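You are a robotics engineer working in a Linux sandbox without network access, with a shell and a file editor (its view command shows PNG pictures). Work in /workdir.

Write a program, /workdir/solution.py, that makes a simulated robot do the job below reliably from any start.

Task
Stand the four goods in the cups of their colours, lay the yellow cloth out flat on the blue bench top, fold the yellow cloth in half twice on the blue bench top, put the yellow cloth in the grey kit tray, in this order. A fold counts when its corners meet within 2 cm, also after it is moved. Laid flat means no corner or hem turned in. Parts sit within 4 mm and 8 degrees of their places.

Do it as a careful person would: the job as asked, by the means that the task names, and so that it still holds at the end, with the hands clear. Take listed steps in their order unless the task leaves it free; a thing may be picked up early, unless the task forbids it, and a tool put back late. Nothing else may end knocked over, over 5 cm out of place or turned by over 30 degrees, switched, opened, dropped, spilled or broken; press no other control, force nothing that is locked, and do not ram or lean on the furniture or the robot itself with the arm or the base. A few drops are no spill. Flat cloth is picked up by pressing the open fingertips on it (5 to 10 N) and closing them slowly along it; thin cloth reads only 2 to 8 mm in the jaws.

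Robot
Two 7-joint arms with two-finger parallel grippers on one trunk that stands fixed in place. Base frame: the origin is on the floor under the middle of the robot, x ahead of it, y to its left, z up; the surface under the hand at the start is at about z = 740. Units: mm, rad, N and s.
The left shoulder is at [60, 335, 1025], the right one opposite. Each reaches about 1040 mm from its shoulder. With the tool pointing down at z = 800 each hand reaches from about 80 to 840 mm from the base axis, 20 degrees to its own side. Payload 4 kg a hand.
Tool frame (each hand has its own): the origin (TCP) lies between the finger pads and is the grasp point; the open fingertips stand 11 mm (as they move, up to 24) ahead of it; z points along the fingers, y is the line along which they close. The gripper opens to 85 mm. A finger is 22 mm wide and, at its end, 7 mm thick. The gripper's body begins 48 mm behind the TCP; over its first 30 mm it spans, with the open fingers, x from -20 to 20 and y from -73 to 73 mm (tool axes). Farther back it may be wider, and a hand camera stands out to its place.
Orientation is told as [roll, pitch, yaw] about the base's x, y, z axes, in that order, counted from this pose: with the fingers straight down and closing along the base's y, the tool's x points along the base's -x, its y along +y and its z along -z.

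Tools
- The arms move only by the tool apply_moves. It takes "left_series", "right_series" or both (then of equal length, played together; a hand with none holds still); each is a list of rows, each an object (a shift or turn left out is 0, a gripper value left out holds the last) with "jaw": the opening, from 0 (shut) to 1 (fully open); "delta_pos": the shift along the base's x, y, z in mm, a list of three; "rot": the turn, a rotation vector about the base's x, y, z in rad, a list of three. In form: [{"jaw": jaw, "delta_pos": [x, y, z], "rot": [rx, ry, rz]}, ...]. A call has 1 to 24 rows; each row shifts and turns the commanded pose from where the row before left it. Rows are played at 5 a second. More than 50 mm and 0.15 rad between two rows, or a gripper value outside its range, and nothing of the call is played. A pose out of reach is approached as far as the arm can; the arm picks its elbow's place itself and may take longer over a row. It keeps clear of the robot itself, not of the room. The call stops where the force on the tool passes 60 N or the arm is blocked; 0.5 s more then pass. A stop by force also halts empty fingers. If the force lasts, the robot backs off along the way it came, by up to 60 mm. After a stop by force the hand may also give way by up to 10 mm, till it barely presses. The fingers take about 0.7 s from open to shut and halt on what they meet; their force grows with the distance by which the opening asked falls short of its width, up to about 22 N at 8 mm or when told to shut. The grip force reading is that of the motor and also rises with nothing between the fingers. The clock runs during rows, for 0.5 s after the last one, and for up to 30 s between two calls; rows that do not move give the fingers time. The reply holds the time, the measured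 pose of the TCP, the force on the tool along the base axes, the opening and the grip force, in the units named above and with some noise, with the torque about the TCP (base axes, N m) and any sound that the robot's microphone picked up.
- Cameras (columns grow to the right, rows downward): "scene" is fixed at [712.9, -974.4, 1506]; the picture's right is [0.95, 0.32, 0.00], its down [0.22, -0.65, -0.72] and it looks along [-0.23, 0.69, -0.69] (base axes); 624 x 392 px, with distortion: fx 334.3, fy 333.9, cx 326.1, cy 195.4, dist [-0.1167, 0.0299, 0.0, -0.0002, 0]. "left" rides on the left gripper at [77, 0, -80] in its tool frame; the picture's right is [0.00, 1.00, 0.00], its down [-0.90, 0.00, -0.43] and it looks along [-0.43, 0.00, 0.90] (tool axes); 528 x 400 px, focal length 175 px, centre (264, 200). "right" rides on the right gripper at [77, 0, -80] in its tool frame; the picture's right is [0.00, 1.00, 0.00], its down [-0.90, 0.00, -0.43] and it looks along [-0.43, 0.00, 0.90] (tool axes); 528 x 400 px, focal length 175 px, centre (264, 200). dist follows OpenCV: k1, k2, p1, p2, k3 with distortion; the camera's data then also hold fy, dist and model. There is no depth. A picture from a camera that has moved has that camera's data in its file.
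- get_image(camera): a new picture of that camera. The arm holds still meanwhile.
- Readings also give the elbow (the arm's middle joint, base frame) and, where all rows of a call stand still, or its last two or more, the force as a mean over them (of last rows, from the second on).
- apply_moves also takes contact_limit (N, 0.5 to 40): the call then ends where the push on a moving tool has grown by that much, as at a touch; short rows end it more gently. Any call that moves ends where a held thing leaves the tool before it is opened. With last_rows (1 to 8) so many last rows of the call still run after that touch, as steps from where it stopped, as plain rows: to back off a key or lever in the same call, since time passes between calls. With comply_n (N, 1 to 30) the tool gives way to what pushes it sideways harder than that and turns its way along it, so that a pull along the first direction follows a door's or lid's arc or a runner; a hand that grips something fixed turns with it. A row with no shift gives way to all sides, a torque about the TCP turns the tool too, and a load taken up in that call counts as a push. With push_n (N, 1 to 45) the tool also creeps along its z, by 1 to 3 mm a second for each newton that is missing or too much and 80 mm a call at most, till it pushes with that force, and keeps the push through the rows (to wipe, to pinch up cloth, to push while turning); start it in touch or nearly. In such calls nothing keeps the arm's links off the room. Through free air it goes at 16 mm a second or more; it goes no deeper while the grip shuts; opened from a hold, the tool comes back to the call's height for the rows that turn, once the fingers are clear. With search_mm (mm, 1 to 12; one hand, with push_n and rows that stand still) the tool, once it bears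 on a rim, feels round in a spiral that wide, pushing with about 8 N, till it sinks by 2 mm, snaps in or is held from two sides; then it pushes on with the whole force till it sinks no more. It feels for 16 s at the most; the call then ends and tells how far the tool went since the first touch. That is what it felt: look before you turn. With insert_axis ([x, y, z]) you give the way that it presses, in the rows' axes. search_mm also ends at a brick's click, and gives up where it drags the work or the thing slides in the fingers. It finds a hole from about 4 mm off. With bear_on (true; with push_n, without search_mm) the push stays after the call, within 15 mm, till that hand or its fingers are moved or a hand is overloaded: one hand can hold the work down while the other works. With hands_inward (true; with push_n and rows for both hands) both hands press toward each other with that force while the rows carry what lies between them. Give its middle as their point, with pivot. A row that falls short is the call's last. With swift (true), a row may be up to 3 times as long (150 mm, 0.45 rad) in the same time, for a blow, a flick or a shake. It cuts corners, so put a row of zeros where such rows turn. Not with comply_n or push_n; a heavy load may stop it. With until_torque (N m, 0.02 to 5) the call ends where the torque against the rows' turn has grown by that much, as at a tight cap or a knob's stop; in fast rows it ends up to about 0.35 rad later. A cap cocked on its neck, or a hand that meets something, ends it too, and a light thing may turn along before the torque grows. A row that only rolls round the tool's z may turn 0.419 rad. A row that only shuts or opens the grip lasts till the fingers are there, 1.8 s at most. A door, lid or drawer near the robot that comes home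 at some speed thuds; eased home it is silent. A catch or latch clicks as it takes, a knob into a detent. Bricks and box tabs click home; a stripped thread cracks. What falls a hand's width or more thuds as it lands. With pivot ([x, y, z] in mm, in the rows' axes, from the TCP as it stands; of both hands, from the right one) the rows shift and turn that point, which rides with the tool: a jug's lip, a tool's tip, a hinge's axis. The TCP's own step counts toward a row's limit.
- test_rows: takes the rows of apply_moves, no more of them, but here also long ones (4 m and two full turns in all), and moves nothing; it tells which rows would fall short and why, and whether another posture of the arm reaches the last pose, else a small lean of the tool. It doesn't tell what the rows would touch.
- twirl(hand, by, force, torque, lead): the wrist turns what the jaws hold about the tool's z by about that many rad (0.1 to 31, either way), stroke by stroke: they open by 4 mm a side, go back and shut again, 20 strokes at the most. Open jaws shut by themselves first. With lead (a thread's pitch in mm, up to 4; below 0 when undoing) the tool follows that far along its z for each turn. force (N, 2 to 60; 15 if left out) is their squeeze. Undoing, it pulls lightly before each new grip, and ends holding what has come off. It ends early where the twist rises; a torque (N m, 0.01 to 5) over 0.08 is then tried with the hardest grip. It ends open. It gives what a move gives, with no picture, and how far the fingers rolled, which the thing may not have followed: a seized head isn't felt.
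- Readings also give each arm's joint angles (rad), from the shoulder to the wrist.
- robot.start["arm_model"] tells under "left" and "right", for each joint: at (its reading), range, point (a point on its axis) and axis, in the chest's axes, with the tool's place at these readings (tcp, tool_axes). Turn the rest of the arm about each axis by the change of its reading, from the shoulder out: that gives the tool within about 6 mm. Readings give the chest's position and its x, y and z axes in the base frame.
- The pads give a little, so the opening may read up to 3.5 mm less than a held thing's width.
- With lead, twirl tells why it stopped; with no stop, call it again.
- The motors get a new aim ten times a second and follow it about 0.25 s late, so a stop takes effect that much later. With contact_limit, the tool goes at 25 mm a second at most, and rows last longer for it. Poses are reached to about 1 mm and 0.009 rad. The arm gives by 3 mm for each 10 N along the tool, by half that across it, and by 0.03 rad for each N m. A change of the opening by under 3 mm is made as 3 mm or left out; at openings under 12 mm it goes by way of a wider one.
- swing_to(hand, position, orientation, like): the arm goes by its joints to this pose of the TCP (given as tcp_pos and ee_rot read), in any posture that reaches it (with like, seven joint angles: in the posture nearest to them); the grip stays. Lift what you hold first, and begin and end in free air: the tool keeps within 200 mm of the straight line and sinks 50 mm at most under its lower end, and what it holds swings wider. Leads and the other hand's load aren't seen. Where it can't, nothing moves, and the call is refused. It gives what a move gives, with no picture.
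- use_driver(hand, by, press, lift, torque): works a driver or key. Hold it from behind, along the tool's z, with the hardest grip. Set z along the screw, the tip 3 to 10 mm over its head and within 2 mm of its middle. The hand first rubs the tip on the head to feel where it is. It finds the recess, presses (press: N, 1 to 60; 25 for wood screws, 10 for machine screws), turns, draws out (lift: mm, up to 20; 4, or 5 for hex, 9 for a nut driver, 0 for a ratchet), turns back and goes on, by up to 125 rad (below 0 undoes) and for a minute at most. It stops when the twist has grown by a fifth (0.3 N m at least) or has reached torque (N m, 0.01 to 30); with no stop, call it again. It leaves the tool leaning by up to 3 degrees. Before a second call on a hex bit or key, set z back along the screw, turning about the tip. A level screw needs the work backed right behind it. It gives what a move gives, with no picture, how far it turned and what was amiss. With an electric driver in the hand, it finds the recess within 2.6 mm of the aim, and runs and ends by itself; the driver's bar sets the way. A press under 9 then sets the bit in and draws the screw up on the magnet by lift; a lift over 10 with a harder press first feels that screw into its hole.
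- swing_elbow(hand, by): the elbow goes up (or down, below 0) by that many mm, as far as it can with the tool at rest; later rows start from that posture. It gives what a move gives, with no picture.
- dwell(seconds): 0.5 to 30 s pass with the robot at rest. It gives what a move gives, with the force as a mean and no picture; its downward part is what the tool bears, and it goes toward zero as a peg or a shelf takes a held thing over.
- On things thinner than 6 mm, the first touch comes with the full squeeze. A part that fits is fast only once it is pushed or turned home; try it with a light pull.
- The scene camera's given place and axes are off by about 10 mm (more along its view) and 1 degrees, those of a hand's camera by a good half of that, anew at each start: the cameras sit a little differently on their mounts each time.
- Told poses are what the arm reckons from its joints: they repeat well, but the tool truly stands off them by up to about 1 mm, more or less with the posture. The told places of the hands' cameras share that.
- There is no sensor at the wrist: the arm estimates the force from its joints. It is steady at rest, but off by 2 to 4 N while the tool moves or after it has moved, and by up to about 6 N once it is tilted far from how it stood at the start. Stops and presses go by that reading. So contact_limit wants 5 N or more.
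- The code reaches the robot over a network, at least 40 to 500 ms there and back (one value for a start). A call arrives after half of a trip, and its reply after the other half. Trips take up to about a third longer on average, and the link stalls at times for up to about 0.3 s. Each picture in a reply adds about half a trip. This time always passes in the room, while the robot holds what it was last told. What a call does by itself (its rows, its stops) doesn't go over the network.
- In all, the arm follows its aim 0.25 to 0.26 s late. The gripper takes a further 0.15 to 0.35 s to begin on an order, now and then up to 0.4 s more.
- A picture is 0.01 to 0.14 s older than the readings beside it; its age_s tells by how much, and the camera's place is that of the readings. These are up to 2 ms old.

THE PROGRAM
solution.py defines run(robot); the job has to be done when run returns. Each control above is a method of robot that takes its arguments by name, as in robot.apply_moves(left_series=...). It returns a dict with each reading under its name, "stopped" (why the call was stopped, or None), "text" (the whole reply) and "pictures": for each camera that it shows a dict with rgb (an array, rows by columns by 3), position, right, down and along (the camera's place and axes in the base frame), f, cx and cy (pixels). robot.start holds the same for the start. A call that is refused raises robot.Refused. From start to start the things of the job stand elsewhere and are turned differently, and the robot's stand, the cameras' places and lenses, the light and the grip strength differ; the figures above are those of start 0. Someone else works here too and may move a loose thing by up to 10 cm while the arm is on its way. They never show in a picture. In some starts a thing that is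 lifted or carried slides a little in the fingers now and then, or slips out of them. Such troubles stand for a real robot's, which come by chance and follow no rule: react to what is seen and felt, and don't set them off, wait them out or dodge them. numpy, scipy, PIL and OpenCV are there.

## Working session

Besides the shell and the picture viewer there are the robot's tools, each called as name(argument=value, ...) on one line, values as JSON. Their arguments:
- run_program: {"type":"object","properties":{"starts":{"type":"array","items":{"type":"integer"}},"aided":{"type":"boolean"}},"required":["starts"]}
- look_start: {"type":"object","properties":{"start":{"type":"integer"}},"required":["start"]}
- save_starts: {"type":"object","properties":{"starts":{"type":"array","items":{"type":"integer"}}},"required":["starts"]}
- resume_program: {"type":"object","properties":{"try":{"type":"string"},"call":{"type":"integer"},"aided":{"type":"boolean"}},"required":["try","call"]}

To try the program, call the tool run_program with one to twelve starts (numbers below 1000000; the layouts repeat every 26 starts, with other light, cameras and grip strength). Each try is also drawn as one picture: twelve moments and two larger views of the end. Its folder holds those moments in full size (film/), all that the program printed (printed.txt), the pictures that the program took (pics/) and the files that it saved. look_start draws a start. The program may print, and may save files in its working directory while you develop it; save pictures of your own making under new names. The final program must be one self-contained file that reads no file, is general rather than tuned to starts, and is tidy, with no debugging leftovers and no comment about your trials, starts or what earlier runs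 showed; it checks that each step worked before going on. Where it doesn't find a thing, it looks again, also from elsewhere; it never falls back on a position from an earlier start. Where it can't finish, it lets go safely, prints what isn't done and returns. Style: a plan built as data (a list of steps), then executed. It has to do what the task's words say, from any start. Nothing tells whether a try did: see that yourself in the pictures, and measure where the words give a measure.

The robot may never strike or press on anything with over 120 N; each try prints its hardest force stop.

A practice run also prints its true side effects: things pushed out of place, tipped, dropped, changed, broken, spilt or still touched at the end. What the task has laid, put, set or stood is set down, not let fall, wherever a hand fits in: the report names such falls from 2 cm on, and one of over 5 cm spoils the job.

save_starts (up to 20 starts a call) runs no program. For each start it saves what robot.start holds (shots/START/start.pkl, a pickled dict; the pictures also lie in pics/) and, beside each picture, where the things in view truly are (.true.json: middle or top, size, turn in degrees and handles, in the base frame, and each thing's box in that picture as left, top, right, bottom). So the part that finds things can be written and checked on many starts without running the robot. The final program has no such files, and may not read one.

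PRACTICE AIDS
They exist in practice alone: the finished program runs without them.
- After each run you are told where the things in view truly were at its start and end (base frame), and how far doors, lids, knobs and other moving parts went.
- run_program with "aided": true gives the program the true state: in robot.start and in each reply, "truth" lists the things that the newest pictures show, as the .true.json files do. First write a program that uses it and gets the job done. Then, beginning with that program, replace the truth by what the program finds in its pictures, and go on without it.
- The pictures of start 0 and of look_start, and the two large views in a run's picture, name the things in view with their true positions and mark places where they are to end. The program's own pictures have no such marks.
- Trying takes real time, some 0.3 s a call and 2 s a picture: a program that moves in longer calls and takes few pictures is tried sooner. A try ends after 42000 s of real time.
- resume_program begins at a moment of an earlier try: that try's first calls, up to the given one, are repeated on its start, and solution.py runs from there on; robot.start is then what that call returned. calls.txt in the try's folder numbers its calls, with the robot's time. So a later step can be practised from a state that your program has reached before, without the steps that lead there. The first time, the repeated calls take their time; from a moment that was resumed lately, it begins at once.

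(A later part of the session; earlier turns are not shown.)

```bash
cd /workdir && cat src/76_fold.py
```

```text
# ---------------------------------------------------------------- folding the cloth and stowing it

PLEAT = 19.0    # height of the pleat by which the cloth is lifted for the first fold
# All layers of the folded cloth are taken by their faces, at a corner that sticks out over the bench's near edge.
OVERHANG = {CLOTH: 19.0, CLOTH / 2: 23.0}    # by the length of the cloth; much farther and the corner droops
FEED = 19.0     # it is slid on by this much once a finger lies under it
SKEW = -0.38    # the cloth is turned by this much, so that its other near corner stays on the bench
SLOPE = 0.9        # the right hand lies this far over, with its fingers pointing left
SLOPING_PLACE = np.array([470.0, -330.0])    # here it can be laid over and set upright without its wrist passing straight
# The way of the hands in the second fold: share of the distance, height, share of the half turn, slack between them.
ARCH = [(0.03, 22, 0.03, 3), (0.15, 65, 0.2, 8), (0.33, 102, 0.38, 12), (0.5, 115, 0.52, 12),
        (0.68, 102, 0.66, 12), (0.84, 68, 0.82, 8), (0.95, 32, 0.97, 1), (1.0, 14, 1.0, -3)]
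# Their way up from the bench and down into the tray: likewise, but with the distance ahead of where they start or end.
# The halves of the hanging cloth gape; drawing it in over the tray's rim closes them.
ASCENT = [(9, 22, 0.03, 3), (47, 70, 0.2, 8), (95, 120, 0.42, 10), (130, 200, 0.58, 8)]
DESCENT = [(-110, 200, 0.58, 8), (-235, 196, 0.58, 8), (-235, 165, 0.58, 8), (-190, 148, 0.6, 8), (-140, 120, 0.62, 8),
           (-90, 90, 0.7, 8), (-45, 56, 0.82, 6), (-12, 32, 0.94, 1), (0, 14, 0.96, -3)]
# The tries at pinching the crease: how far from its end, how deep, and with how many newtons.
SCOOPS = [(19.0, 27.0, 12.0), (21.0, 32.0, 15.0), (23.0, 38.0, 18.0)]


class Sheet(namedtuple("Sheet", "near_open far_open far_crease near_crease")):
    """The corners of folded cloth that lies with its last crease on the left."""

    @classmethod
    def seen(cls, job):
        side, axis = job.crease, -across(job.crease)
        tips = [job.cloth.tips[job.cloth.corner_toward(a * axis + b * side)] for a, b in ((1, -1), (1, 1), (-1, 1))]
        return cls(job.cloth.points[np.argmin(job.cloth.points @ (axis + side))], *tips)

    @classmethod
    def planned(cls, job, y, length):
        corner, axis = np.array([job.bench.near - OVERHANG[length], y]), along(SKEW)
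        return cls(*(corner + a * length * axis + b * CLOTH / 2 * across(axis) for a, b in ((0, 0), (1, 0), (1, 1), (0, 1))))

    @property
    def axis(self):
        return unit(self.far_open + self.far_crease - self.near_open - self.near_crease)

    def fed(self, distance):
        return Sheet(*(np.array(self) - distance * self.axis))

    @property
    def middle(self):
        return np.mean(self, 0)

    def bite(self, bench):
        """Where the tip of the finger under the overhanging corner belongs."""
        x = bench.near - 15
        return np.array([x, self.near_open[1] + (x - self.near_open[0]) * np.tan(heading(self.axis)) + (20 if norm(self.far_open - self.near_open) > 0.75 * CLOTH else 24)])

    def crease_grip(self, inset, depth, outline=None):
        """The grip in which one finger stands on the cloth while the other sweeps the crease up against it, and its pose.
        That finger holds the better the less the hand leans."""
        side, point, opening = across(self.axis), self.near_crease + inset * self.axis, depth + 13
        if outline:
            offsets = outline.points - point
            point = point + side * (offsets[np.abs(offsets @ self.axis) < 11] @ side).max(initial=-20.0)
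        grip = Grip(point + (opening / 2 - depth) * side, heading(self.axis) + np.pi, opening, -opening / 2 * side)
        return grip, reaching("left", at(grip.xy, BENCH_Z + 6), grip.yaw, opening, level=True, closest=256.0)


def aslant(tip, jaw, yaw=np.pi, way=np.pi / 2, slope=SLOPE):
    """The pose with the fingers sloping down toward a heading, and the tip of the lower finger's pad at tip."""
    rot = tool(yaw, 0.0, slope * along(way))
    return Pose(tip + jaw / 2 * rot[:, 1] * np.sign(rot[2, 1]) - fingertip(jaw) * rot[:, 2], rot, jaw)


def check_folds(outline, length, leeway=0.0):
    """Layers that do not lie on each other make the outline too large or ragged, and crumpled ones too small."""
    excess = np.sort(np.linalg.norm(np.roll(outline.tips, -1, 0) - outline.tips, axis=1)) - np.repeat([CLOTH / 2, length], 2)
    debug("size?", outline.spread, excess, outline.corner_gaps, outline.raggedness)
    if max(excess.max() - 16, -25 - excess.min(), outline.corner_gaps.max() - 17) > leeway + VAR["lee"] * (length < CLOTH):
        raise Spoilt("the folds are uneven")


def close_poses(job, corner, outward, floor):
    """A hand, and three poses side by side from which its camera looks down on a corner aslant, from as low as it can."""
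    def lowest(rot, aside):
        pose = above(Pose(at(corner + 36 * outward + aside * across(outward), floor) - rot @ CAMERA_PLACE, rot, 70.0), floor + 26)
        while hand_gap(pose, points) < 12:
            pose = pose._replace(pos=pose.pos + 4 * UP)
        return pose

    def cost(option):
        hand, poses, skew = option
        way = poses + [above(poses[0]), above(poses[-1])]
        room = min(min(ease(hand, pose.pos, pose.rot), 200 * (posture(hand, pose.pos, pose.rot).bend - 0.65),
                       job.wall_gap(pose) - 15) for pose in way)
        room = min(room, arm_gap(with_parked({hand: poses[1]})) - 30)
        return np.mean([pose.pos[2] + (pose.rot @ CAMERA_PLACE)[2] for pose in poses]) + skew + 5 * (hand == "left") - 10 * min(room, 0)

    points, options = job.obstacles(), []
    for twist, pitch in itertools.product((0.0, 0.5, -0.5), (-0.6, -0.4)):
        poses = [lowest(tool(heading(-outward) + twist, pitch), aside) for aside in (-36, -18, 0, 18, 36)]
        options += [(hand, poses[k:k + 3], 10 * abs(twist) + 5 * abs(k - 1)) for hand in HANDS for k in range(3)]
    return min(options, key=cost)[:2]


def check_corners(job, outline, way, floor):
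    """Check the size of the twice folded cloth. Then look closely at its open corner, which lies in this direction,
    and measure how far apart the tips of its layers are."""
    corner = job.loose_corner = outline.tips[outline.corner_toward(way)]
    check_folds(outline, CLOTH / 2)
    outward, gaps = unit(corner - outline.middle), []
    hand, poses = close_poses(job, corner, outward, floor)
    job.shift({**with_parked({hand: poses[1]}), hand: above(poses[0])})
    for pose in poses:
        job.go({hand: pose, "step": 25}, {})
        gaps.append(tips_apart(job.look(hand), corner, outward, floor + 5))
        debug_near(job, hand, corner, floor, gaps[-1])
    job.go(job.rise(hand))
    if np.median(gaps) > VAR["apart"]:
        raise Spoilt("the corners do not meet")


def plan_first_fold(job):
    """The lift by both ends of the cloth's middle line, or None if the arms cannot make it."""
    sides = np.roll(job.cloth.frame, -1, 0) - job.cloth.frame
    grips = side_grips(job.cloth, int(abs(sides[0, 1]) > abs(sides[1, 1])), 0.5, 12.0, 2 * PLEAT)
    hold, lay, comfort = best_hold(job, grips, lambda _: plan_drags(job, CLOTH, CLOTH / 2 - PLEAT + 15, [15]))
    return Lift("fold", hold, lay) if comfort >= 0 else None


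def fold_once(job):
    """Lift the cloth so that it hangs in two equal halves, lay it down like that, and check its new size."""
    lift = is_square(job.cloth) and plan_first_fold(job)
    if not lift:
        raise Spoilt("the cloth does not lie ready")
    _, hold, lay = lift
    debug_hold(hold, lay)
    if not pinch(job, hold, 9.0 + 4 * job.missed_folds):
        job.missed_folds += 1
        raise Spoilt("the fingers missed the cloth")
    hold = Hold({hand: grip._replace(xy=job.arms.tip(hand)[:2]) for hand, grip in hold.grips.items()})
    hang_and_lay(job, hold, lay)
    open_hands(job, dict.fromkeys(HANDS, 28 * lay.direction), 50.0)
    job.go({hand: Pose(job.arms.pos(hand) + at(SIDE[hand] * 50 * along(lay.heading), 50.0)) for hand in HANDS})
    job.cloth_place, job.crease = lay.end - 55 * lay.direction, lay.direction
    look_at_cloth(job, "folded")
    check_folds(job.cloth, CLOTH)


def slide_path(job, grips, goal, angle):
    """The poses of hands that press on the cloth while its middle goes to the goal and it turns by the angle."""
    middle = job.cloth.middle
    return [{hand: reaching(hand, at(middle + share * (goal - middle) + turned(grip.xy - middle, share * angle), BENCH_Z + 7),
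                            grip.yaw + share * angle, grip.opening, level=True) for hand, grip in grips.items()}
            for share in np.linspace(0, 1, 2 + int(abs(angle) / 0.27))]


def plan_slide(job, goals, angle):
    """The goal, preferably the first, and the path that suit the arms best. Long cloth buckles if one hand turns it
    or pushes much of it ahead, so it is turned by two hands and slid by its leading part."""
    def comfort(option):
        goal, path = option
        corners = goal + turned(job.cloth.frame - middle, angle)
        limits = [60.0 + 10 * ("left" in path[0]), 3 * clearance(job, [*path[0].values(), *path[-1].values()]),
                  3 * cloth_room(job, corners + [60, 0]).min() + 80]
        limits += [roll_room(hand, [poses[hand] for poses in path]) for hand in path[0]]
        limits += [2 * arm_gap(poses) for poses in path if len(poses) == 2]
        return min(limits) - 200 * max(slant(pose) for poses in path for pose in poses.values()) - 0.05 * norm(goal - goals[0])

    middle, axis, long = job.cloth.middle, across(job.crease), job.cloth.spread > 0.37
    if long and angle:
        spots = [dict(zip(HANDS, (middle + reach * axis, middle - reach * axis))) for reach in (102, -102)]
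    else:
        spots = [{hand: middle + long * 40 * (unit(goals[0] - middle) @ axis) ** 3 * axis} for hand in HANDS]
    holds = [{hand: Grip(xy, heading(job.crease) + flip, 76.0) for (hand, xy), flip in zip(spot.items(), flips)}
             for spot in spots for flips in itertools.product((0, np.pi), repeat=len(spot))]
    return max(((goal, slide_path(job, grips, goal, angle)) for goal in goals for grips in holds), key=comfort)


def press_along(job, path):
    """Press the open fingertips on the cloth just below them, and slide it along the path."""
    push = push_reading(job, path[0], 6.0)
    job.go({**dict.fromkeys(path[0], Pose()), "rows": 8}, push_n=push)
    sunk = {hand: (job.arms.tip(hand)[2] - BENCH_Z - 7) * UP for hand in path[0]}
    job.go(*({**{hand: Pose(pose.pos + sunk[hand], pose.rot) for hand, pose in poses.items()}, "step": 15, "rows": 3}
             for poses in path[1:]), {}, push_n=push)
    job.draw_back({hand: Pose(job.arms.pos(hand) + 60 * UP) for hand in path[0]})


def slide_cloth(job, goals, angle):
    """Slide the folded cloth, as it is, to one of the goals, turning it by the angle."""
    job.cloth_place, path = plan_slide(job, goals, angle)
    approach(job, path[0], path[-1])
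    press_along(job, path)
    look_at_cloth(job, "turned")
    job.crease = job.cloth.side_point(job.cloth.side_toward(-turned(job.crease, 0.9 * angle)))[1]


def best_place(job, length):
    """Where along the bench's edge the arms can best take the cloth by its near corners."""
    return max((Sheet.planned(job, y, length) for y in np.arange(0.0, 270, 10)), key=lambda sheet: edge_comfort(job, sheet))


def turn_cloth(job, goal):
    """Slide the cloth round, behind the goal, until it lies the same way."""
    for _ in range(4):
        angle = wrap(SKEW - heading(Sheet.seen(job).axis))
        if abs(angle) < 0.12:
            return
        slide_cloth(job, [goal.middle + [x, y] for x in (25, 75, 125) for y in (0, -40)], np.clip(angle - 0.02, -1.9, 1.9))
    raise Trouble("the cloth could not be turned round")


def present_corner(job, length):
    """Slide the cloth until its open corner overhangs the bench's edge. Returns its corners and how far it remains to be fed."""
    goal = best_place(job, length)
    for _ in range(5):
        check_folds(job.cloth, length, 10.0)
        turn_cloth(job, goal)
        sheet = Sheet.seen(job)
        shift = goal.near_open - sheet.near_open
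        debug("present", shift, edge_comfort(job, goal))
        if -6 < shift[0] < 11 and abs(shift[1]) < 15:
            return sheet, FEED - shift[0]
        slide_cloth(job, [job.cloth.middle + shift + 3 * unit(shift)], 0.0)
    raise Trouble("the cloth could not be slid to the bench's edge")


def glance(job, sheet):
    """Trace the cloth again while the right hand stays at its corner."""
    job.go({"left": overhead(sheet.middle, 440)}, {})
    job.cloth = trace_cloth(job.look("left"))[0] or job.cloth


def feed_corner(job, sheet, distance):
    """Slide the cloth farther out over the edge with the left hand. Returns its corners; the far ones show how far it went."""
    for _ in range(3):
        spot = sheet.near_open + 100 * sheet.axis + 100 * across(sheet.axis)
        path = [{"left": reaching("left", at(spot - way * sheet.axis, BENCH_Z + 7), heading(sheet.axis) + np.pi, 76.0, level=True)}
                for way in (0, distance + 3)]
        job.go(hovering(path[0]))
        lower_hands(job, path[0])
        press_along(job, path)
        glance(job, sheet)
        seen = Sheet.seen(job)
        way = (sheet.far_open - seen.far_open) @ sheet.axis
        debug("fed", distance, way, seen.near_open - sheet.fed(way).near_open)
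        sheet, distance = seen._replace(near_open=sheet.fed(way).near_open), distance - way
        if distance < 6:
            break
    return sheet


def take_corner(job, sheet, feed, thickness):
    """Pass the right hand's lower finger under the overhanging corner from the side, feed the cloth out over it and shut
    the fingers, whose opening tells whether they hold all layers. Returns where the cloth's corners were last."""
    def pose(x, y, z, jaw=66.0):
        return aslant(at(bite + [x, y], BENCH_Z + z), jaw)

    bite = sheet.bite(job.bench)
    job.shift(PARKED)
    high = above(pose(-7, -58, 30))
    job.go(*job.travel("right", high._replace(pos=at(SLOPING_PLACE, high.pos[2]))),
           {"right": Pose(np.maximum(high.pos, [420, -np.inf, 0]))}, {"right": high})
    way = [(-7, -58, 30, 48), (-7, -58, -26, 15), (-7, -3, -26, 12), (-5, -1, -17, 10), (0, 0, -15, 10)]
    job.go(*({"right": pose(x, y, z), "step": step} for x, y, z, step in way))
    debug_look(job, "", "under")
    sheet = feed_corner(job, sheet, feed)
    debug_look(job, "right", "fed")
    job.go(*({"right": pose(0, 0, 3, jaw), "step": 10} for jaw in np.linspace(66.0, 0.0, 6)), {"rows": 4})
    debug_look(job, "right", "taken")
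    if not thickness < job.arms.opening("right") < 18:
        slip_out(job, ["right"])
        raise Trouble("the fingers missed the corner")
    return sheet


def take_crease(job, sheet):
    """Pinch the near end of the cloth's crease with the left hand. Returns where the fingertips of both hands are then."""
    for inset, depth, push in SCOOPS:
        grip, pose = sheet.crease_grip(inset, depth, job.cloth)
        job.go(hovering({"left": pose}))
        lower_hands(job, {"left": pose})
        if gather(job, {"left": grip}, push):
            debug_look(job, "left", "pinched")
            return np.array([job.arms.tip(hand)[:2] for hand in HANDS])
        glance(job, sheet)
    slip_out(job, ["right"])
    raise Trouble("the fingers missed the crease")


def slip_out(job, hands=HANDS):
    """Open sloping hands a little, without moving their lower fingers, and draw these out from under the cloth."""
    here = {hand: job.pose(hand) for hand in hands}
    loose = {hand: Pose(pos + 7 * rot[:, 1] * np.sign(rot[2, 1]), rot, jaw + 14) for hand, (pos, rot, jaw) in here.items()}
    out = {hand: pos - 42 * unit(rot[:, 2] + 0.15 * UP) for hand, (pos, rot, _) in loose.items()}
    debug_look(job, "right left", "down")
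    job.go(loose, {"rows": 3})
    job.draw_back({**{hand: Pose(out[hand]) for hand in hands}, "step": 10})
    debug_look(job, "right", "out")
    job.draw_back({hand: Pose(out[hand] + 60 * UP) for hand in hands})
    debug_look(job, "right", "up")
    job.go({hand: job.rise(hand)[hand] for hand in hands})


def carrying(tips, height, rolled, slack, skew, bearing, slopes):
    """The leg to where the hands hold the near corners at these tips, rolled over by a share of half a turn and leaning
    outward by their slopes. The cloth pointed along the skew when they took it, and now points along the bearing."""
    side, veer = across(along(bearing)), bearing - skew + rolled * max(2 * skew, -0.6)
    left, right = at(tips + np.outer([-slack / 2, slack / 2], side), height)
    return {"left": reaching("left", left + 4 * UP, bearing + (1 + 0.9 * rolled) * np.pi, 0.0, -slopes[0] * side),
            "right": reaching("right", right, (1 - rolled) * np.pi + veer, 0.0, slopes[1] * across(along(veer))), "step": 20}


def carry_corners(job, legs):
    job.go(*legs, {})
    if len(holding(job)) < 2:
        raise Spoilt("the cloth slipped out of the fingers")


def arch_legs(sheet, starts):
    """The legs on which the hands take the near corners from these places over to the far ones, turning them upside down.
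    The cloth lands somewhat toward its open side, which they allow for."""
    skew = heading(sheet.axis)
    edges = ((sheet.near_crease, sheet.far_crease), (sheet.near_open, sheet.far_open))
    trips = np.array([((near + far - 2 * start) @ unit(far - near) + VAR["trip"]) * unit(far - near) + VAR["bias"] * across(sheet.axis)
                      for start, (near, far) in zip(starts, edges)])
    return [carrying(starts + share * trips, BENCH_Z + height, rolled, slack, skew, skew,
                     (np.interp(share, (0, 0.33, 0.68, 0.95), (0, 0.45, 0.45, 0.7)), SLOPE))
            for share, height, rolled, slack in ARCH]


def edge_comfort(job, sheet):
    """How well the hands can take the near corners of cloth that lies like this, and turn them over. The left one
    pinches best when it stands upright; of good places, those nearer to the tray are better."""
    grip, pinching = sheet.fed(FEED).crease_grip(*SCOOPS[0][:2])
    under = [aslant(at(sheet.bite(job.bench) + [-12, y], BENCH_Z), 50.0) for y in (-55, 0)]
    legs = arch_legs(sheet.fed(FEED), np.array([grip.xy + grip.draw, sheet.bite(job.bench)]))
    taking = min(15.0, 3 * cloth_room(job, np.array(sheet) + [70, 0]).min(), 3 * clearance(job, under),
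                 *(ease("right", pose.pos, pose.rot) for pose in under))
    turning = min(3 * clearance(job, [leg[hand] for leg in legs for hand in HANDS]),
                  *(ease(hand, leg[hand].pos, leg[hand].rot) + 30 for leg in legs for hand in HANDS))
    return min(taking - 0.02 * sheet.near_open[1], turning) - 60 * slant(pinching)


def fold_again(job):
    """Take both near corners, carry them over and lay them on the far ones."""
    sheet = take_corner(job, *present_corner(job, CLOTH), 1.9)
    carry_corners(job, arch_legs(sheet, take_crease(job, sheet)))
    slip_out(job)
    job.go({"right": Pose(at(SLOPING_PLACE, job.arms.pos("right")[2]))})
    job.cloth_place, job.crease = sheet.middle + CLOTH / 4 * sheet.axis, -sheet.axis
    look_at_cloth(job, "folded")


def check_on_bench(job):
    """Turn the folded cloth's open corner toward the robot, and see that its layers lie on each other."""
    check_folds(job.cloth, CLOTH / 2, 20.0)
    turn_cloth(job, best_place(job, CLOTH / 2))
    check_corners(job, job.cloth, across(job.crease) - job.crease, BENCH_Z)


def stow_bearing(job):
    """The heading along the tray's sides that is nearest to straight ahead."""
    return wrap(4 * job.tray.yaw) / 4


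def plan_stow(job, sheet, starts):
    """The legs on which the hands lift the folded cloth by its near corners, and those on which they lay it in the tray.
    There they lean outward as far as the tray and the goods leave room, so that the corners they hold come down flat."""
    def descent(aside, slopes):
        ends = job.tray.point(CLOTH_BAY, 0) + turned(turned(starts - sheet.middle, -skew) * [-1, 1] + [0, aside], bearing)
        lowest = np.interp(slopes, (0.55, 0.9), (14, 32))
        return [carrying(ends + ahead * along(bearing), TRAY_FLOOR_Z + np.maximum(height, lowest), rolled, slack, skew, bearing,
                         (slopes[0], np.interp(height, (28, 190), (slopes[1], SLOPE)))) for ahead, height, rolled, slack in DESCENT]

    def merit(option):
        aside, slopes = option
        legs = descent(aside, slopes)
        room = clearance(job, [leg[hand]._replace(jaw=10.0) for leg in legs for hand in HANDS])
        eases = [ease(hand, leg[hand].pos, leg[hand].rot) for leg in legs for hand in HANDS]
        eases += [200 * (posture(hand, leg[hand].pos, leg[hand].rot).bend - 0.55) for leg in legs for hand in HANDS]
        eases += [roll_room(hand, [leg[hand] for leg in ascent + legs]) for hand in HANDS]
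        gap = arm_gap({hand: legs[-1][hand] for hand in HANDS})
        return min(0.0, 3 * room + 10, 2 * gap - 50, *eases) + 10 * slopes[0] + 20 * slopes[1] - 0.3 * abs(aside)

    skew, bearing = heading(sheet.axis), stow_bearing(job)
    ascent = [carrying(starts + ahead * sheet.axis, BENCH_Z + height, rolled, slack, skew, skew, (0.6 * rolled, SLOPE))
              for ahead, height, rolled, slack in ASCENT]
    aside, slopes = max(itertools.product((0, 12, -12), itertools.product((0.7, 0.55, 0.3, 0.1), (0.9, 0.72, 0.55, 0.3, 0.1))), key=merit)
    debug("stow", (aside, slopes), merit((aside, slopes)))
    return ascent, descent(aside, slopes)


def carry_to_tray(job):
    """Take the folded cloth by its near corners, lift it and lay it in the tray's bay."""
    sheet, feed = present_corner(job, CLOTH / 2)
    job.shift(PARKED)
    find_tray(job)
    sheet = take_corner(job, sheet, feed, 3.1)
    ascent, descent = plan_stow(job, sheet, take_crease(job, sheet))
    carry_corners(job, ascent)
    debug_look(job, "right left", "hanging")
    job.cloth_place = job.tray.point(CLOTH_BAY, 0)
    carry_corners(job, descent[:2] + [{"rows": 3}])
    debug_look(job, "right", "over")
    carry_corners(job, descent[2:])
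    slip_out(job)
    job.go({"left": PARKED["left"]})


def stow_cloth(job):
    """Put the folded cloth in the tray, and check that all of it lies there, still folded."""
    if job.tray.distance(job.cloth.middle) > 0:
        carry_to_tray(job)
    bay = job.tray.point(CLOTH_BAY, 0)
    outline, _ = trace_cloth(job.look_from("right", viewpoint("right", bay, 930.0, facing("right", bay, 2.9))), TRAY_FLOOR_Z + 5)
    debug_tell(job, "stowed", outline)
    if not outline or job.tray.distance(outline.points).max() > 0:
        raise Spoilt("the cloth is not all in the tray")
    check_corners(job, outline, turned([1, -1], stow_bearing(job)), TRAY_FLOOR_Z)
```

```bash
cd /workdir && cat src/70_cloth_seen.py src/90_plan.py
```

```text
# ---------------------------------------------------------------- the cloth's outline

CLOTH = 315.0    # side of the square cloth
SPACING = 2.0    # between the points of an outline


def cross(a, b):
    return a[..., 0] * b[..., 1] - a[..., 1] * b[..., 0]


class Outline:
    """The cloth's silhouette on a level surface, as evenly spaced points that run anticlockwise."""

    def __init__(self, points):
        points = gaussian_filter1d(points, 0.8, axis=0, mode="wrap")
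        area = cross(points, np.roll(points, -1, 0)).sum() / 2
        loop = np.r_[points, points[:1]][::int(np.sign(area))]
        run = np.r_[0, np.cumsum(np.linalg.norm(np.diff(loop, axis=0), axis=1))]
        self.points = np.stack([np.interp(np.arange(0, run[-1], SPACING), run, loop[:, k]) for k in (0, 1)], 1)
        self.area = abs(float(area))
        moments = cv2.moments(self.points.astype(np.float32))
        self.middle = np.array([moments["m10"], moments["m01"]]) / moments["m00"]

    @property
    def spread(self):
        """The share of the cloth's full area that it covers."""
        return self.area / CLOTH ** 2

    def angles(self, arm):
        """The inner angle at every point, between the points that far before and after it."""
        steps = int(arm / SPACING)
        before, after = (np.roll(self.points, shift, 0) - self.points for shift in (steps, -steps))
        return np.arctan2(cross(after, before), (after * before).sum(1)) % (2 * np.pi)

    @cached_property
    def corners(self):
        """Indices of the points where the outline bends sharply outward."""
        angles = (self.angles(10.0) + self.angles(24.0) + self.angles(44.0)) / 3
        return np.flatnonzero((angles == minimum_filter1d(angles, 17, mode="wrap")) & (angles < 2.5))

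    def between(self, first, last):
        """The points from one index on to another."""
        return self.points[(first + np.arange((last - first) % len(self.points) + 1)) % len(self.points)]

    def depth(self, xy):
        """How far a point lies inside the outline."""
        return cv2.pointPolygonTest(self.points.astype(np.float32), tuple(map(float, xy)), True)

    @cached_property
    def frame(self):
        """The four corners, anticlockwise, of the quadrilateral whose sides fit the outline best."""
        corners = cv2.boxPoints(cv2.minAreaRect(self.points.astype(np.float32))).astype(float)
        corners = corners[::int(np.sign(cross(corners[1] - corners[0], corners[2] - corners[1])))]
        for _ in range(3):
            sides = np.roll(corners, -1, 0) - corners
            offsets = self.points[:, None] - corners
            nearest = np.abs(cross(sides, offsets) / np.linalg.norm(sides, axis=1)).argmin(1)
            shares = (offsets * sides).sum(2) / (sides ** 2).sum(1)
            lines = []
            for k in range(4):
                points = self.points[(nearest == k) & (np.abs(shares[:, k] - 0.5) < 0.42)]
                points = points if len(points) > 5 else corners[[k, (k + 1) % 4]]
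                lines.append(cv2.fitLine(points.astype(np.float32), cv2.DIST_L1, 0, 0.01, 0.01).reshape(2, 2))
            if any(abs(cross(lines[k - 1][0], lines[k][0])) < 0.5 for k in range(4)):
                break
            corners = np.array([p + u * cross(q - p, v) / cross(u, v)
                                for (u, p), (v, q) in zip(lines[-1:] + lines, lines)], float)
        return corners

    @cached_property
    def tips(self):
        """The frame's corners, moved to where they just enclose the outline close by."""
        tips = []
        for k, corner in enumerate(self.frame):
            normals = np.array([across(unit(self.frame[k - 1] - corner)), across(unit(corner - self.frame[(k + 1) % 4]))])
            close = self.points[np.linalg.norm(self.points - corner, axis=1) < self.corner_gaps[k] + 20]
            tips.append(np.linalg.solve(normals, (close @ normals.T).max(0)))
        return np.array(tips)

    @property
    def sides(self):
        return np.linalg.norm(np.roll(self.frame, -1, 0) - self.frame, axis=1)

    @property
    def corner_gaps(self):
        """How far the outline stays from each corner of its frame."""
        return np.linalg.norm(self.points[:, None] - self.frame, axis=2).min(0)

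    def corner_toward(self, way):
        """The index of the frame's corner that lies farthest in a direction."""
        return int(np.argmax(self.frame @ way))

    def side_toward(self, way):
        """The index of the frame's side, and of its first corner, that faces a direction."""
        return int(np.argmax(cross(way, np.roll(self.frame, -1, 0) - self.frame)))

    def side_point(self, k, share=0.5):
        """The place on the outline at a share of the way along the frame's side k, and the inward direction there."""
        a, b, c, d = np.roll(self.frame, -k, 0)
        point = a + share * (b - a)
        inward = unit(d + share * (c - d) - point)
        offsets = self.points - point
        close = (np.abs(cross(offsets, inward)) < 30) & (offsets @ inward < 60)
        return point + inward * (np.median(offsets[close] @ inward) if close.any() else 0.0), inward

    @property
    def raggedness(self):
        """The greatest distance from the outline to its frame."""
        frame = self.frame.astype(np.float32)
        return max(abs(cv2.pointPolygonTest(frame, tuple(point), True)) for point in self.points)


def trace_cloth(view, level=BENCH_Z + 2):
    """The outline of the largest yellow patch in a picture (or None), and whether all of it shows."""
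    count, labels, stats, _ = cv2.connectedComponentsWithStats(cv2.morphologyEx(view.mask("yellow"), cv2.MORPH_CLOSE, disc(1)))
    if count < 2 or stats[1:, cv2.CC_STAT_AREA].max() < 300:
        return None, False
    patch = (labels == 1 + stats[1:, cv2.CC_STAT_AREA].argmax()).astype(np.uint8)
    pixels, normals = view.outline(patch)
    if len(pixels) < 30:
        return None, False
    beyond = pixels + 4 * normals
    fingers = (sample(view.hsv[..., 1], beyond) < 0.2) & (beyond[:, 1] > 0.55 * view.size[1])
    whole = view.inside(cv2.findNonZero(patch)[:, 0], 5).all() and fingers.sum() < 4
    return Outline(view.on_level(pixels, level)), bool(whole)


def bluntness(view, outline, k):
    """How far the cloth's border in a close picture stays from where the edges at the outline's corner k would meet."""
    corner = outline.frame[k]
    points = view.on_level(view.outline(view.mask("yellow"))[0], BENCH_Z + 2)
    points = points[np.linalg.norm(points - corner, axis=1) < 90]
    lines = []
    for j in (1, -1):
        edge = unit(outline.frame[(k + j) % 4] - corner)
        near = points[(np.abs((points - corner) @ edge - 36) < 20) & (np.abs(cross(edge, points - corner)) < 14)]
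        if len(near) < 10:
            return max(outline.corner_gaps[k], 12.0)
        lines.append((np.median(cross(edge, near - corner)), edge))
    offsets, edges = zip(*lines)
    meeting = corner + np.linalg.solve([across(edge) for edge in edges], offsets)
    outward = -unit(edges[0] + edges[1])
    return float(((meeting - points) @ outward).min())


def outer_tips(view, corner, outward, level):
    """The tips of folded cloth's layers that stick out farthest at a corner, in a close picture."""
    borders = cv2.findContours(cv2.morphologyEx(view.mask("yellow"), cv2.MORPH_CLOSE, disc(1)),
                               cv2.RETR_EXTERNAL, cv2.CHAIN_APPROX_NONE)[0]
    border = Outline(max(borders, key=cv2.contourArea)[:, 0].astype(float))
    angles = border.angles(6.0)
    tips = view.on_level(border.points[(angles == minimum_filter1d(angles, 5, mode="wrap")) & (angles < 2.35)], level)
    tips = tips[np.linalg.norm(tips - corner, axis=1) < 45]
    return [tips[np.argmax(tips @ turned(outward, angle))] for angle in (-0.6, 0.0, 0.6) if len(tips)]


def upper_tip(view, corner, outward, level):
    """The tip of the top layer, which is the largest patch near the corner that no edge crosses; or None."""
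    shade = cv2.GaussianBlur(np.log(view.rgb[..., :2].sum(2) + 0.02), (0, 0), 0.9)
    slopes = [(1250 * cv2.Sobel(shade, cv2.CV_32F, *order)).astype(np.int16) for order in ((1, 0), (0, 1))]
    smooth = cv2.erode(view.mask("yellow") & (cv2.Canny(*slopes, 240, 400, L2gradient=True) == 0), disc(4))
    places = view.on_level(np.indices(view.size).T, level)
    smooth[np.linalg.norm(places - corner, axis=2) > 60] = 0
    if not smooth.any():
        return None
    labels = cv2.connectedComponents(smooth)[1]
    patch = places[labels == np.bincount(labels[smooth > 0]).argmax()]
    return patch[np.argmax(patch @ outward)] + 3 * outward


def tips_apart(view, corner, outward, level):
    """How far apart the layers' tips at a corner appear, across the line of sight."""
    upper = upper_tip(view, corner, outward, level)
    if upper is None:
        return np.inf
    rays = at([upper] + outer_tips(view, corner, outward, level), level) - view.eye
    rays *= norm(rays.mean(0)) / np.linalg.norm(rays, axis=1, keepdims=True)
    return float(np.linalg.norm(rays[:, None] - rays, axis=2).max())
# ---------------------------------------------------------------- the plan

def stand_clear(job):
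    """Check that the goods still stand in their cups, and take the hands away."""
    check_cups(job)
    if len(job.seated) < len(GOODS):
        stand_goods(job)
    job.shift(PARKED)


def leave_cloth(job):
    free_hands(job)
    look_at_cloth(job)


# After trouble in a step, the hands let go by its release and it is tried again; if the cloth is spoilt,
# the plan goes on so many steps back.
Step = namedtuple("Step", "title action release back tries")

PLAN = [
    Step("find the bench and the tray", get_bearings, Job.unwind, back=0, tries=2),
    Step("stand the four goods in their cups", stand_goods, free_carrier, back=0, tries=3),
    Step("lay the cloth out flat", spread_cloth, free_hands, back=0, tries=2),
    Step("fold the cloth in half", fold_once, leave_cloth, back=1, tries=7),
    Step("fold the cloth in half again", fold_again, leave_cloth, back=2, tries=6),
    Step("see that the corners meet", check_on_bench, leave_cloth, back=3, tries=6),
    Step("put the cloth in the tray", stow_cloth, leave_cloth, back=4, tries=5),
    Step("check the tray and stand clear", stand_clear, free_carrier, back=0, tries=2),
]


def run(robot):
    job, index, failures = Job(robot), 0, [0] * len(PLAN)
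    while index < len(PLAN):
        step = PLAN[index]
        try:
            step.action(job)
            note(f"Done: {step.title}.")
            index += 1
        except Trouble as trouble:
            note(f"Could not {step.title}: {trouble}.")
            with contextlib.suppress(Trouble):
                step.release(job)
            failures[index] += 1
            if failures[index] == step.tries:
                with contextlib.suppress(Trouble):
                    job.shift(PARKED)
                note("Not done: " + "; ".join(step.title for step in PLAN[index:]) + ".")
                return
            index -= step.back if isinstance(trouble, Spoilt) else 0
```

```bash
cd /workdir && cat exp/near.py; cat dev/nearset.py; cat dev/t_g4.py; for d in runs/108_*; do echo "$(basename $d): "; grep -E "^## (near|size\?|folded|stowed|Could)" $d/dbg.txt | sed -E 's/\[\[.*\]\] \[.*\] open/open/; s/## //' | cut -c1-110 | head -3; done | head -20
```

```text
def debug_near(job, hand, corner, floor, gap):
    note('res near', 'bench' if floor == BENCH_Z else 'tray', 'call', len(_LOG) - 1, hand, 'yaw %.2f' % yaw_of(job.arms.rot(hand)), 'eye', (job.views[-1].eye - at(corner, floor)).round(), 'gap %.0f' % gap)
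# cache of close-ups with truth: nearset.py NNN..
import sys,re; sys.path.insert(0,'/workdir/dev'); from lib import *
f='/workdir/dev/near.pkl'; S=pickle.load(open(f,'rb')) if os.path.exists(f) else {}
for n in sys.argv[1:]:
  for d in sorted(glob.glob('/workdir/runs/%s*'%n)):
    hits=re.findall(r'## res near (bench|tray) call (\d+)',open(d+'/dbg.txt').read())
    if not hits: continue
    L,cams,V=load(os.path.basename(d)); calls={int(i):w for w,i in hits}; top=None; key=None
    for v in V:
        if v.i not in calls:
            top=v; key=None; continue
        pack=lambda v:(v.hand,vars(v.camera),L[v.i][1]['pictures'][v.hand],v.tcp)
        if key is None:
            t=thing(v.truth,'cloth'); key=(os.path.basename(d),calls[v.i],v.i); S[key]=dict(top=pack(top),views=[],truth=t and np.array(t['own_corners']))
        S[key]['views'].append(pack(v))
pickle.dump(S,open(f,'wb')); print(len(S))
# the program's corner measure on the cached close-ups: t_g4.py [regex]
import sys,re; sys.path.insert(0,'/workdir/dev'); from lib import *
def mk(p):
    c=Camera.__new__(Camera); vars(c).update(p[1]); return View(p[0],c,p[2],p[3])
S=pickle.load(open('/workdir/dev/near.pkl','rb')); ims=[]; rows=[]
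for key,s in S.items():
    if sys.argv[1:] and not re.search(sys.argv[1],'%s %s'%key[:2]): continue
    floor=740 if key[1]=='bench' else 744; o=trace_cloth(mk(s['top']),floor+5)[0]; C=s['truth']
    corner=o.tips[np.linalg.norm(o.tips-C.mean(0)[:2],axis=1).argmin()]; out=unit(corner-o.middle); gaps=[]; z0=floor+5
    for p in s['views']:
        v=mk(p); gaps.append(tips_apart(v,corner,out,z0)); u=upper_tip(v,corner,out,z0); tips=outer_tips(v,corner,out,z0)+[corner if u is None else u]
        h=60; Z=200; P=v.project(C); m=np.clip(P.mean(0).astype(int),h,v.size-h); z=Z/2/h; im=np.clip(bgr(v)*1.3,0,255).astype(np.uint8)
        im=cv2.resize(im[m[1]-h:m[1]+h,m[0]-h:m[0]+h],(Z,Z),interpolation=cv2.INTER_CUBIC)
        for q in P: cv2.circle(im,tuple(int(x) for x in (q-m+h+0.5)*z),2,(255,0,0),-1)
        for j,q in enumerate(v.project(at(tips,z0))): cv2.circle(im,tuple(int(x) for x in (q-m+h+0.5)*z),5,(0,0,255) if j==len(tips)-1 else (0,255,0),1)
        cv2.putText(im,'%s %s e%.0f g%.0f'%(key[0][-3:],key[1],np.linalg.norm(C[:,None]-C,axis=2).max(),gaps[-1]),(4,14),0,0.5,(255,255,255),1); ims.append(im)
    rows.append((np.linalg.norm(C[:,None]-C,axis=2).max(),np.linalg.norm((C[:,None]-C)[...,:2],axis=2).max(),key[0][-3:],key[1][0],gaps))
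print('; '.join('%.0f/%.0f %s%s %s'%(*r[:4],','.join('%.0f'%g for g in r[4])) for r in sorted(rows)))
tile(ims[:54],9 if len(ims)>24 else 6)
108_start178: 
folded call 288 open 0.51 top 753.00 err 321/321
folded call 342 open 0.25 top 761.00 err 15/14
stowed call 415 open 0.26 top 773.00 err 13/11
108_start182: 
folded call 204 open 0.50 top 753.00 err 318/318
folded call 262 open 0.27 top 771.00 err 15/14
stowed call 331 open 0.27 top 770.00 err 23/23
108_start183: 
folded call 411 open 0.51 top 751.00 err 317/317
folded call 462 open 0.27 top 765.00 err 24/17
stowed call 530 open 0.28 top 768.00 err 26/25
108_start184: 
folded call 231 open 0.51 top 751.00 err 316/316
folded call 295 open 0.26 top 760.00 err 19/17
stowed call 365 open 0.28 top 765.00 err 35/34
108_start185: 
folded call 244 open 0.50 top 750.00 err 317/317
folded call 296 open 0.26 top 759.00 err 12/11
stowed call 359 open 0.26 top 765.00 err 16/9
```

```bash
cd /workdir && python3 dev/nearset.py 108 && python3 dev/t_g4.py '108.* bench'
```

```text
65
9/9 182b 6,6,6; 10/8 188b 8,6,5; 11/11 187b 2,3,3; 11/10 185b 6,6,6; 11/5 188b 8,6,6; 11/11 186b 3,9,0; 12/12 187b 8,7,7; 12/12 189b 6,6,6; 12/12 186b 5,6,7; 14/13 178b 8,7,6; 15/14 185b 1,10,9; 15/13 192b 1,9,6; 16/15 182b 15,15,15; 18/6 190b 11,12,8; 19/19 189b 0,11,10; 20/19 184b 11,13,14; 21/21 183b 8,8,9; 24/15 191b 22,1,21; 25/24 184b 18,18,20
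```

View /workdir/view/a.png

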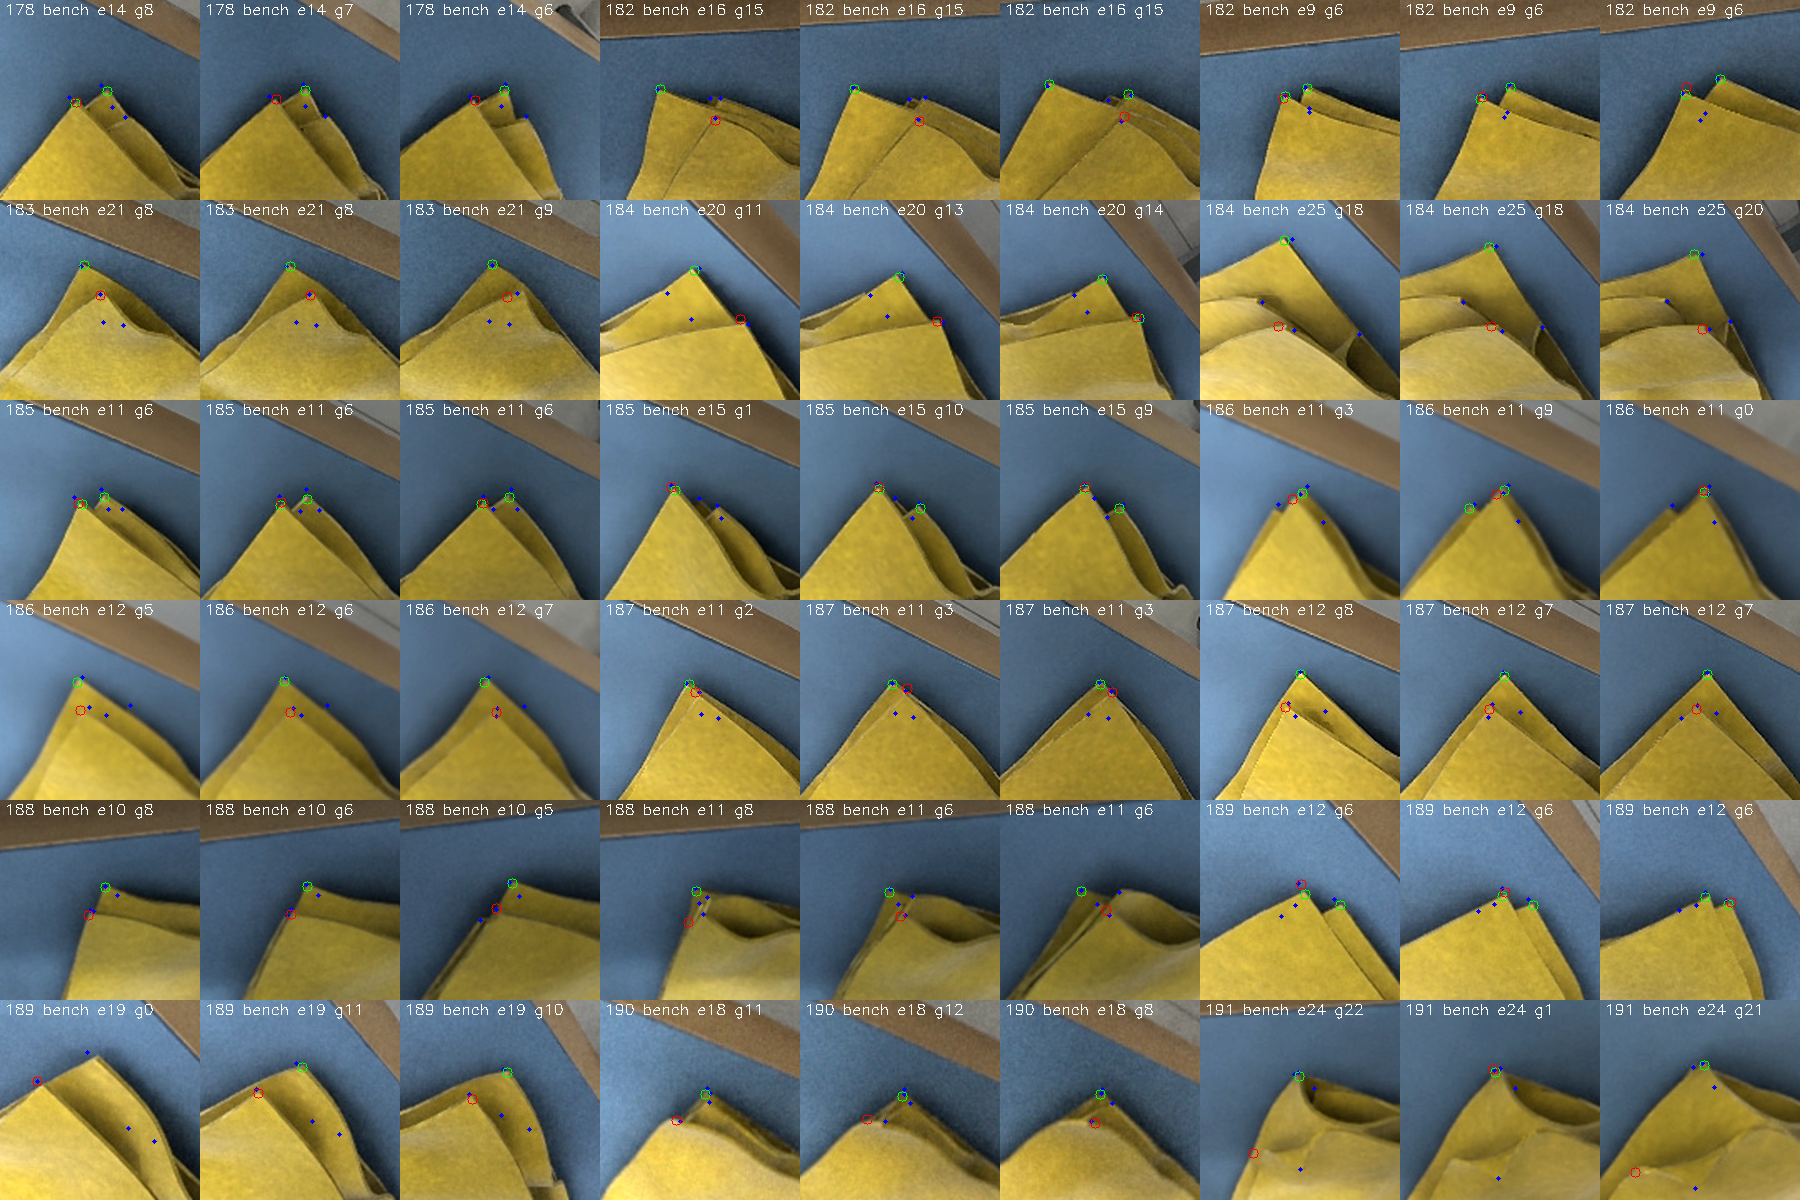

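```bash
cd /workdir && python3 dev/t_g4.py '108.* tray'
```

```text
13/12 182t 13,0,13; 13/11 178t 13,14,14; 14/11 192t 14,14,14; 16/9 185t 16,15,15; 16/15 188t 14,16,16; 16/15 189t 16,17,18; 17/13 190t 17,17,16; 17/12 186t 16,15,16; 18/18 186t 13,15,19; 21/19 187t 22,19,17; 23/23 182t 19,21,22
```

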